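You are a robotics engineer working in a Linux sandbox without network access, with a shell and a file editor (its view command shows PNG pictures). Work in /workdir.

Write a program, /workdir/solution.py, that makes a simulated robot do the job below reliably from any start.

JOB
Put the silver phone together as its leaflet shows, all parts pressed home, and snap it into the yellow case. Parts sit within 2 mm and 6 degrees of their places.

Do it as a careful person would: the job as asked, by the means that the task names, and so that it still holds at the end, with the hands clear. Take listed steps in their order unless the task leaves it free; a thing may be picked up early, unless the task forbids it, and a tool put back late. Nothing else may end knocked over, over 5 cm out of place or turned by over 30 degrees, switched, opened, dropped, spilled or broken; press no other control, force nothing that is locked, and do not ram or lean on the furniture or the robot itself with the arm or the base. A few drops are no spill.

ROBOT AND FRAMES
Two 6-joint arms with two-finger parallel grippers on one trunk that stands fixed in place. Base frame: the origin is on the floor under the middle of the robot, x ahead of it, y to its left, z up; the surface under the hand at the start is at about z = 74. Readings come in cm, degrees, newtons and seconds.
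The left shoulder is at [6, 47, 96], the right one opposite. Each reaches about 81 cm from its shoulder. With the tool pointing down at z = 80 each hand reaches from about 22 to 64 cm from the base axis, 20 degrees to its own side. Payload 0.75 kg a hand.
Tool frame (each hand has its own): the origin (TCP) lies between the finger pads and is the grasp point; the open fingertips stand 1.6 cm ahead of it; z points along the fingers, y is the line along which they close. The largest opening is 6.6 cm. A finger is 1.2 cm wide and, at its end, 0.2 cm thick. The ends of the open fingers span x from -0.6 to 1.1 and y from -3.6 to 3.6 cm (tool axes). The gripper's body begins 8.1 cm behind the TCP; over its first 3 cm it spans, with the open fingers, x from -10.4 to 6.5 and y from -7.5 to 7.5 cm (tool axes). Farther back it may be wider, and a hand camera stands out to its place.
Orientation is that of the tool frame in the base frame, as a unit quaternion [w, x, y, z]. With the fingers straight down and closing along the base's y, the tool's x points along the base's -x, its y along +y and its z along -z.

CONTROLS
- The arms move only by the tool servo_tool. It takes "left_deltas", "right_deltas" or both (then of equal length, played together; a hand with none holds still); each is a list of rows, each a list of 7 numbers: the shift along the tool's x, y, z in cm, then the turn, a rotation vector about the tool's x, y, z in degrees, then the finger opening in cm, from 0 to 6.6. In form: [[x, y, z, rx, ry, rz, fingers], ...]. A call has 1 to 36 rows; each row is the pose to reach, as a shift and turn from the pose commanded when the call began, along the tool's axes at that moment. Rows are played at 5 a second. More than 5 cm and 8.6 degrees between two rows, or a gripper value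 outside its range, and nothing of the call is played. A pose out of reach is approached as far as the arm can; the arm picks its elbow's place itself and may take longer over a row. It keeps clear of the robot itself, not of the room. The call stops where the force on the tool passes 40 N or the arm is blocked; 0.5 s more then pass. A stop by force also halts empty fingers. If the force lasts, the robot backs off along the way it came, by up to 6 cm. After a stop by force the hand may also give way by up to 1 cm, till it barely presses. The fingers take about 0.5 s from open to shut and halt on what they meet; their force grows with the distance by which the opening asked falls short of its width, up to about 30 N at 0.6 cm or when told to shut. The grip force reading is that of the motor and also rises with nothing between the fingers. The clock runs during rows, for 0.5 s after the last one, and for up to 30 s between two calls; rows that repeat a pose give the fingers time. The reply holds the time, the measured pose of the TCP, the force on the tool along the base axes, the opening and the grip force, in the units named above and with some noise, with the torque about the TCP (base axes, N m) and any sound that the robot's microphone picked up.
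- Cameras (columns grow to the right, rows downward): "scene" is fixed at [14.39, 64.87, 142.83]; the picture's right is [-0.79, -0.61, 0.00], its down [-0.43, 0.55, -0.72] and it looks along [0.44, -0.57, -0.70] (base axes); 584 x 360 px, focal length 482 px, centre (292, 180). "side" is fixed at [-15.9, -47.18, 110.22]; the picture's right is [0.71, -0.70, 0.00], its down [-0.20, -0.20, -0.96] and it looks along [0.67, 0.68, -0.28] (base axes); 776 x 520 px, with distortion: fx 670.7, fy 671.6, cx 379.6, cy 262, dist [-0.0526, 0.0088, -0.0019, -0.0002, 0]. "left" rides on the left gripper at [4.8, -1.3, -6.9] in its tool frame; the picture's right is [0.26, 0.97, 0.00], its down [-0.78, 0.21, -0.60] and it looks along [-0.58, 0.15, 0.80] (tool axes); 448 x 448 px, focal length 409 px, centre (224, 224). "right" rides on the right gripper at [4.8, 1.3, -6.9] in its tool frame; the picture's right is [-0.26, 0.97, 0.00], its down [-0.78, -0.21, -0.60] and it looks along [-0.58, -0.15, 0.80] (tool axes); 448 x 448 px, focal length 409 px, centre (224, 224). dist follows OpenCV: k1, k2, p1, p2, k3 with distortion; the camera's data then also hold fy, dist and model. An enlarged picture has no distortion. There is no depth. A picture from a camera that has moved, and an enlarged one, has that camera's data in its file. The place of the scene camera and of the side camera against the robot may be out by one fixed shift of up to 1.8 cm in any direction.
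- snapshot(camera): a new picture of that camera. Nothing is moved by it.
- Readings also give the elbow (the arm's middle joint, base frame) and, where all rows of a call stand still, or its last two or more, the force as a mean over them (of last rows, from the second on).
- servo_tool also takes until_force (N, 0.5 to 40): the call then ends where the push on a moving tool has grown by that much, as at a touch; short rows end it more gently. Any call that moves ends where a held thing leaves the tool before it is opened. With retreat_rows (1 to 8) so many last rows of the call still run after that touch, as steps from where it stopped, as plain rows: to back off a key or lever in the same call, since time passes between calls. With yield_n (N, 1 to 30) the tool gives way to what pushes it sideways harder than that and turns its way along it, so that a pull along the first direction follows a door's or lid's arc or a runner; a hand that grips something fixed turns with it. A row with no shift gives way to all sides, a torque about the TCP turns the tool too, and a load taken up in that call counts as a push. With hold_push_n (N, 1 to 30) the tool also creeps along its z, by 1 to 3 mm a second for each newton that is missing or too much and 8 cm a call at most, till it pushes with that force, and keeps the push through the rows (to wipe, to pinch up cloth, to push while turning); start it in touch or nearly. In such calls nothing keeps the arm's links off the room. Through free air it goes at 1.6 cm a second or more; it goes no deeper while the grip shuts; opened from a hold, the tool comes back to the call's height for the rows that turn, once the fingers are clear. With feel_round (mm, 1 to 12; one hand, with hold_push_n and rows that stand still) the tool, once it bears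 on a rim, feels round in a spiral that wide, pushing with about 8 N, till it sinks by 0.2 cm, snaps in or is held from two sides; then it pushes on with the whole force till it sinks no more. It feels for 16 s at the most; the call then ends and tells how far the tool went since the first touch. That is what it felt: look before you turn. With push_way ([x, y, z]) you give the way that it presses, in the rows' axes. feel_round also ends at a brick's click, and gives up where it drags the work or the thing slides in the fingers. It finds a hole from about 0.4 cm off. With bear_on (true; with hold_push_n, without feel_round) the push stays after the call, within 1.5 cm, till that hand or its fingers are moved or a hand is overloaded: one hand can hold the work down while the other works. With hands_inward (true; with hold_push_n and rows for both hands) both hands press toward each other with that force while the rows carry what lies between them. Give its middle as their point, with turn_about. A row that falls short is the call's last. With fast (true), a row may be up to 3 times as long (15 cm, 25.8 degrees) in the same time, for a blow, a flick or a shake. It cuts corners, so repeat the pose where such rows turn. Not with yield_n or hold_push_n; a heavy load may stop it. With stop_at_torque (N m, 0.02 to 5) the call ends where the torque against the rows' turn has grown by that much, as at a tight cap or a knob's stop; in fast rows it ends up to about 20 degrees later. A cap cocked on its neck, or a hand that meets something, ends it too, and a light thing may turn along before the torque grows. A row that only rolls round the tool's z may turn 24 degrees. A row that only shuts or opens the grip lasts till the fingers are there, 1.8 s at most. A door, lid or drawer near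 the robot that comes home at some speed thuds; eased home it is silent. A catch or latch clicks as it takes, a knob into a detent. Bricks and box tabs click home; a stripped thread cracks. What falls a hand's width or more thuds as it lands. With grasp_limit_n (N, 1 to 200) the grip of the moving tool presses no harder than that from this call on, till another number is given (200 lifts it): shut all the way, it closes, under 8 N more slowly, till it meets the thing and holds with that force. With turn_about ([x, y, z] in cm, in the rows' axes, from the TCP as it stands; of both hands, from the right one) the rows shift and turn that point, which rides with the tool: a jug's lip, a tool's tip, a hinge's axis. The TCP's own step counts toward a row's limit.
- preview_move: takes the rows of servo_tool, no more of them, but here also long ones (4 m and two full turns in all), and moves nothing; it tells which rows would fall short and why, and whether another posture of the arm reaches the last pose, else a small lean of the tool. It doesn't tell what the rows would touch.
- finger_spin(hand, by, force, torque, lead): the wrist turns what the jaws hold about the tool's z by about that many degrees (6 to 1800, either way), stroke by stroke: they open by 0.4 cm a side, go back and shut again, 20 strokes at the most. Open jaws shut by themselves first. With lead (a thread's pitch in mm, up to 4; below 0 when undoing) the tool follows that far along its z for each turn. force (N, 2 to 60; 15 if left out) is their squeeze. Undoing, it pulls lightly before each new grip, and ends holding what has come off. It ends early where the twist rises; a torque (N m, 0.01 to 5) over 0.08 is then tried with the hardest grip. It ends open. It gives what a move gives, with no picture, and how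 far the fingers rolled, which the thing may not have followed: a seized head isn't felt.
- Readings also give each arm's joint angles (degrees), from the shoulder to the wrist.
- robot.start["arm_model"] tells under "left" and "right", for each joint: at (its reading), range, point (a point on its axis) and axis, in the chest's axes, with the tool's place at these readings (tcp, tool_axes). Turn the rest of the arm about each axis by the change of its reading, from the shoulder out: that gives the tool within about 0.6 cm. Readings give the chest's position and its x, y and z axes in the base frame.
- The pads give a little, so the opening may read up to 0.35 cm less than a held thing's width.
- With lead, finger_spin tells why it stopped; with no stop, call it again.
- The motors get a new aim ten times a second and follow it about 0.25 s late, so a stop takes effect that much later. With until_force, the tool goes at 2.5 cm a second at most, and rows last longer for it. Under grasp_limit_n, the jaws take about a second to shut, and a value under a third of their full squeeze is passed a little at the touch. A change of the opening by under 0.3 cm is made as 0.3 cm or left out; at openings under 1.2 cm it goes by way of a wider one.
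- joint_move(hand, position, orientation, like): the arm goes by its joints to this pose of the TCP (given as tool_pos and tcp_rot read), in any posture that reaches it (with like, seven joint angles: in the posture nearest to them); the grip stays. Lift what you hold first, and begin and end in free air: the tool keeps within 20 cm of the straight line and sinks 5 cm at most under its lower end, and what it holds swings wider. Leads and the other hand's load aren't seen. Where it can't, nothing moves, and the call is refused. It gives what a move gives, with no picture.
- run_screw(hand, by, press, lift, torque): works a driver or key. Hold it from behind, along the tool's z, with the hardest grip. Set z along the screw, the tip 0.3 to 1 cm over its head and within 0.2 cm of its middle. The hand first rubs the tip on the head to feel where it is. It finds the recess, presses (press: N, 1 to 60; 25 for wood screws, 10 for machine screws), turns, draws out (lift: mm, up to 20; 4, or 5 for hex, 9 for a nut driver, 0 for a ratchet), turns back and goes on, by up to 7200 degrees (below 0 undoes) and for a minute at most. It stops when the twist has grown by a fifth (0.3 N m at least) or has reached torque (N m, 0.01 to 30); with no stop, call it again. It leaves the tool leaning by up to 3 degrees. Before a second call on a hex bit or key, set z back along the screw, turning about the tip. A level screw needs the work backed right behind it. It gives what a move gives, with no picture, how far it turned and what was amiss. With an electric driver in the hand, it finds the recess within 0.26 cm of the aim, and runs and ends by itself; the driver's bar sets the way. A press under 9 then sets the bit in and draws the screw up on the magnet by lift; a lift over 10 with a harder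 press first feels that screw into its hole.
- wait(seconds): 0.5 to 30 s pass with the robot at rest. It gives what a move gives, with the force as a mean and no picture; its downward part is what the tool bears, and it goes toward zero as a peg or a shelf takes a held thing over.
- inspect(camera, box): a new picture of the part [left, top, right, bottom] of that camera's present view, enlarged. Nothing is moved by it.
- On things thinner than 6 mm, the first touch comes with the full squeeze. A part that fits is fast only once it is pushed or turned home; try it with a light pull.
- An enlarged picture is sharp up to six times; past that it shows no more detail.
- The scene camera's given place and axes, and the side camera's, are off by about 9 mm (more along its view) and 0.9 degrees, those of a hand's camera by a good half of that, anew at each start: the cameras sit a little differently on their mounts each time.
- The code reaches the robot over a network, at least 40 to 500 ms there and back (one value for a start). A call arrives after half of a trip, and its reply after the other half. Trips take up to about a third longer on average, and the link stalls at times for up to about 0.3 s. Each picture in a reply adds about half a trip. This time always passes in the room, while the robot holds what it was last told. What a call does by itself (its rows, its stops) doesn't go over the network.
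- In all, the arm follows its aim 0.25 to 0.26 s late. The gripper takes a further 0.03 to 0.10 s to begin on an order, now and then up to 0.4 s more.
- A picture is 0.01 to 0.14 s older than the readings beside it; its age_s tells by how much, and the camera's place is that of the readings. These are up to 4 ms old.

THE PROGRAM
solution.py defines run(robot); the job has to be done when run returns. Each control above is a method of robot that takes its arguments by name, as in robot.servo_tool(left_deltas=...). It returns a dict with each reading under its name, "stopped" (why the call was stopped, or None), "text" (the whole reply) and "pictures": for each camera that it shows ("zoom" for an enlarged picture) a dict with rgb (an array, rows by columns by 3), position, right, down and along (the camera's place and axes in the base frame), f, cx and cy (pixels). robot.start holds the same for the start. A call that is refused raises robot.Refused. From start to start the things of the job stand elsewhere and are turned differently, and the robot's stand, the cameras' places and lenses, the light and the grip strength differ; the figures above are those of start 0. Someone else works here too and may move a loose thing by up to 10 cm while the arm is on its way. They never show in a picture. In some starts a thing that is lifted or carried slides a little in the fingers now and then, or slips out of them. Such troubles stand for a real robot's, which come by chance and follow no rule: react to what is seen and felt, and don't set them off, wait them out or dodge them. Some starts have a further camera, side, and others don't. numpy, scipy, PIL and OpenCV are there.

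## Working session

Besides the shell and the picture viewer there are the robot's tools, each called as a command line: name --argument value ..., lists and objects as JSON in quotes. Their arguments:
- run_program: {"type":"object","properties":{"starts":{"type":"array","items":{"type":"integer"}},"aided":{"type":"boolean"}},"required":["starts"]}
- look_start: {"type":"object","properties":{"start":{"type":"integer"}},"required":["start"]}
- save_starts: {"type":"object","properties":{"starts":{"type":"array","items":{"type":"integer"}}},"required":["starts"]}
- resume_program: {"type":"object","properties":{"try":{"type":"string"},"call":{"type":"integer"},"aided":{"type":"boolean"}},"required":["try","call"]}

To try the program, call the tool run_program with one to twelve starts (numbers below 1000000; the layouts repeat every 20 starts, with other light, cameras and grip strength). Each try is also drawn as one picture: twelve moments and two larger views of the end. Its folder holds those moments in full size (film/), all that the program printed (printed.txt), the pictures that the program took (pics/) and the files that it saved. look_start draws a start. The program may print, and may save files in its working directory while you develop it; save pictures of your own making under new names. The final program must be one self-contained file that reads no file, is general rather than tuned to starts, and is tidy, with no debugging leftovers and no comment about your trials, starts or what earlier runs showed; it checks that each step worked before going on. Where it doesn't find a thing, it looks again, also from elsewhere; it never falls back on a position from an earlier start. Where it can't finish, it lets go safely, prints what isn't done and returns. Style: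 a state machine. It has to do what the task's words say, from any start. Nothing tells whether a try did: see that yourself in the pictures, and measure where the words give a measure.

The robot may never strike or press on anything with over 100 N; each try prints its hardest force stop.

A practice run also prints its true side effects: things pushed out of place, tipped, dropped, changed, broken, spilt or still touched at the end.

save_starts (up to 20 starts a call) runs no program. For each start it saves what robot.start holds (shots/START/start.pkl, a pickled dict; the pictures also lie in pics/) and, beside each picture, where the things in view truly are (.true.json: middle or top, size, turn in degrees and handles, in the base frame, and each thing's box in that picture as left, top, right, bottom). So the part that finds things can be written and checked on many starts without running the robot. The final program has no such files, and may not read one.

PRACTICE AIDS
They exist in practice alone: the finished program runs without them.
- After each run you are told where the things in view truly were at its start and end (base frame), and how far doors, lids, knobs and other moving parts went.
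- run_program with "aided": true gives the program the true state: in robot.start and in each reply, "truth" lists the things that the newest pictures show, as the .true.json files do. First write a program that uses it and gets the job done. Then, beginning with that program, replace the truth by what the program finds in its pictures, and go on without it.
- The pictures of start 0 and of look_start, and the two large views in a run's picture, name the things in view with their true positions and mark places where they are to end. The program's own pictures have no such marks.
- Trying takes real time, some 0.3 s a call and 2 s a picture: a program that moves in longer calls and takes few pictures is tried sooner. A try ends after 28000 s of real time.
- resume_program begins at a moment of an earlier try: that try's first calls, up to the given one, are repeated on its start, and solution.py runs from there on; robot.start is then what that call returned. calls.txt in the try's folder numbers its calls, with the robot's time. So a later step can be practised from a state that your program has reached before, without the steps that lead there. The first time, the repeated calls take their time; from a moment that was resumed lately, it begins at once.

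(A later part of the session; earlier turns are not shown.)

View /workdir/v/a.jpg

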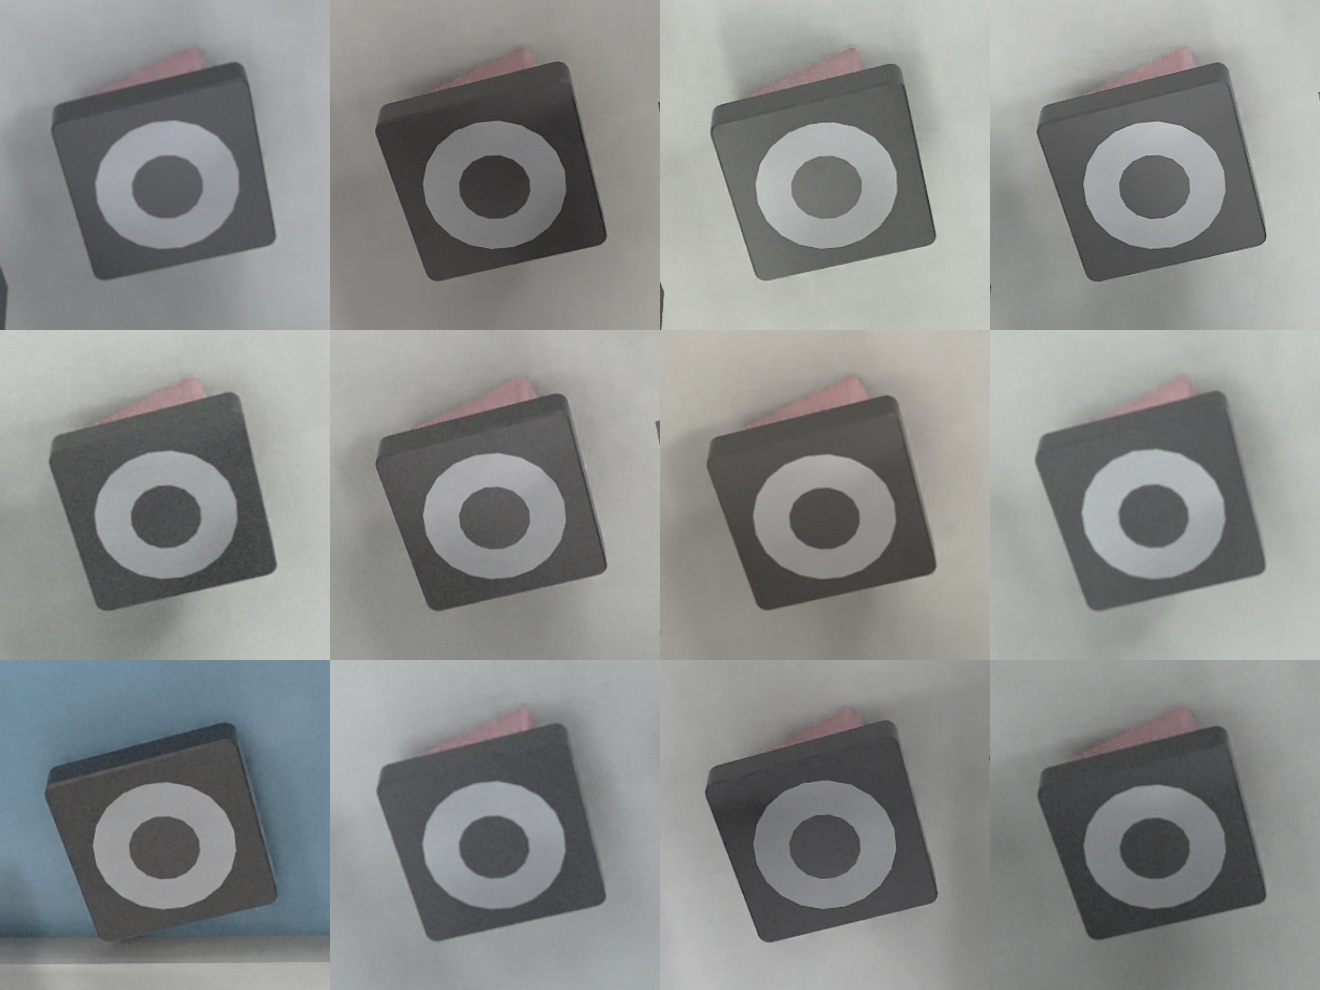

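```bash
cd /workdir && cmp solution.py runs/104_start1029/solution.py && echo "identical to the file that ran" ; grep -nE "^(import|from) " solution.py; grep -nEi "open\(|pickle|imread|imwrite|np\.load|truth|/workdir|debug|todo|trial|run [0-9]{2,}|start [0-9]" solution.py; grep -c "left the tool" runs/104_start*/printed.txt | tr '\n' ' '; echo; grep -c "Not yet" runs/104_start*/printed.txt | tr '\n' ' '
```

```text
identical to the file that ran
1:import copy
2:import itertools
3:import math
4:from dataclasses import dataclass, replace
6:import cv2
7:import numpy as np
8:from scipy.optimize import least_squares
9:from scipy.spatial.transform import Rotation
runs/104_start1020/printed.txt:0 runs/104_start1021/printed.txt:0 runs/104_start1022/printed.txt:0 runs/104_start1023/printed.txt:0 runs/104_start1024/printed.txt:5 runs/104_start1025/printed.txt:0 runs/104_start1026/printed.txt:2 runs/104_start1027/printed.txt:1 runs/104_start1028/printed.txt:1 runs/104_start1029/printed.txt:0 
runs/104_start1020/printed.txt:1 runs/104_start1021/printed.txt:0 runs/104_start1022/printed.txt:0 runs/104_start1023/printed.txt:1 runs/104_start1024/printed.txt:2 runs/104_start1025/printed.txt:1 runs/104_start1026/printed.txt:1 runs/104_start1027/printed.txt:0 runs/104_start1028/printed.txt:0 runs/104_start1029/printed.txt:0 
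```

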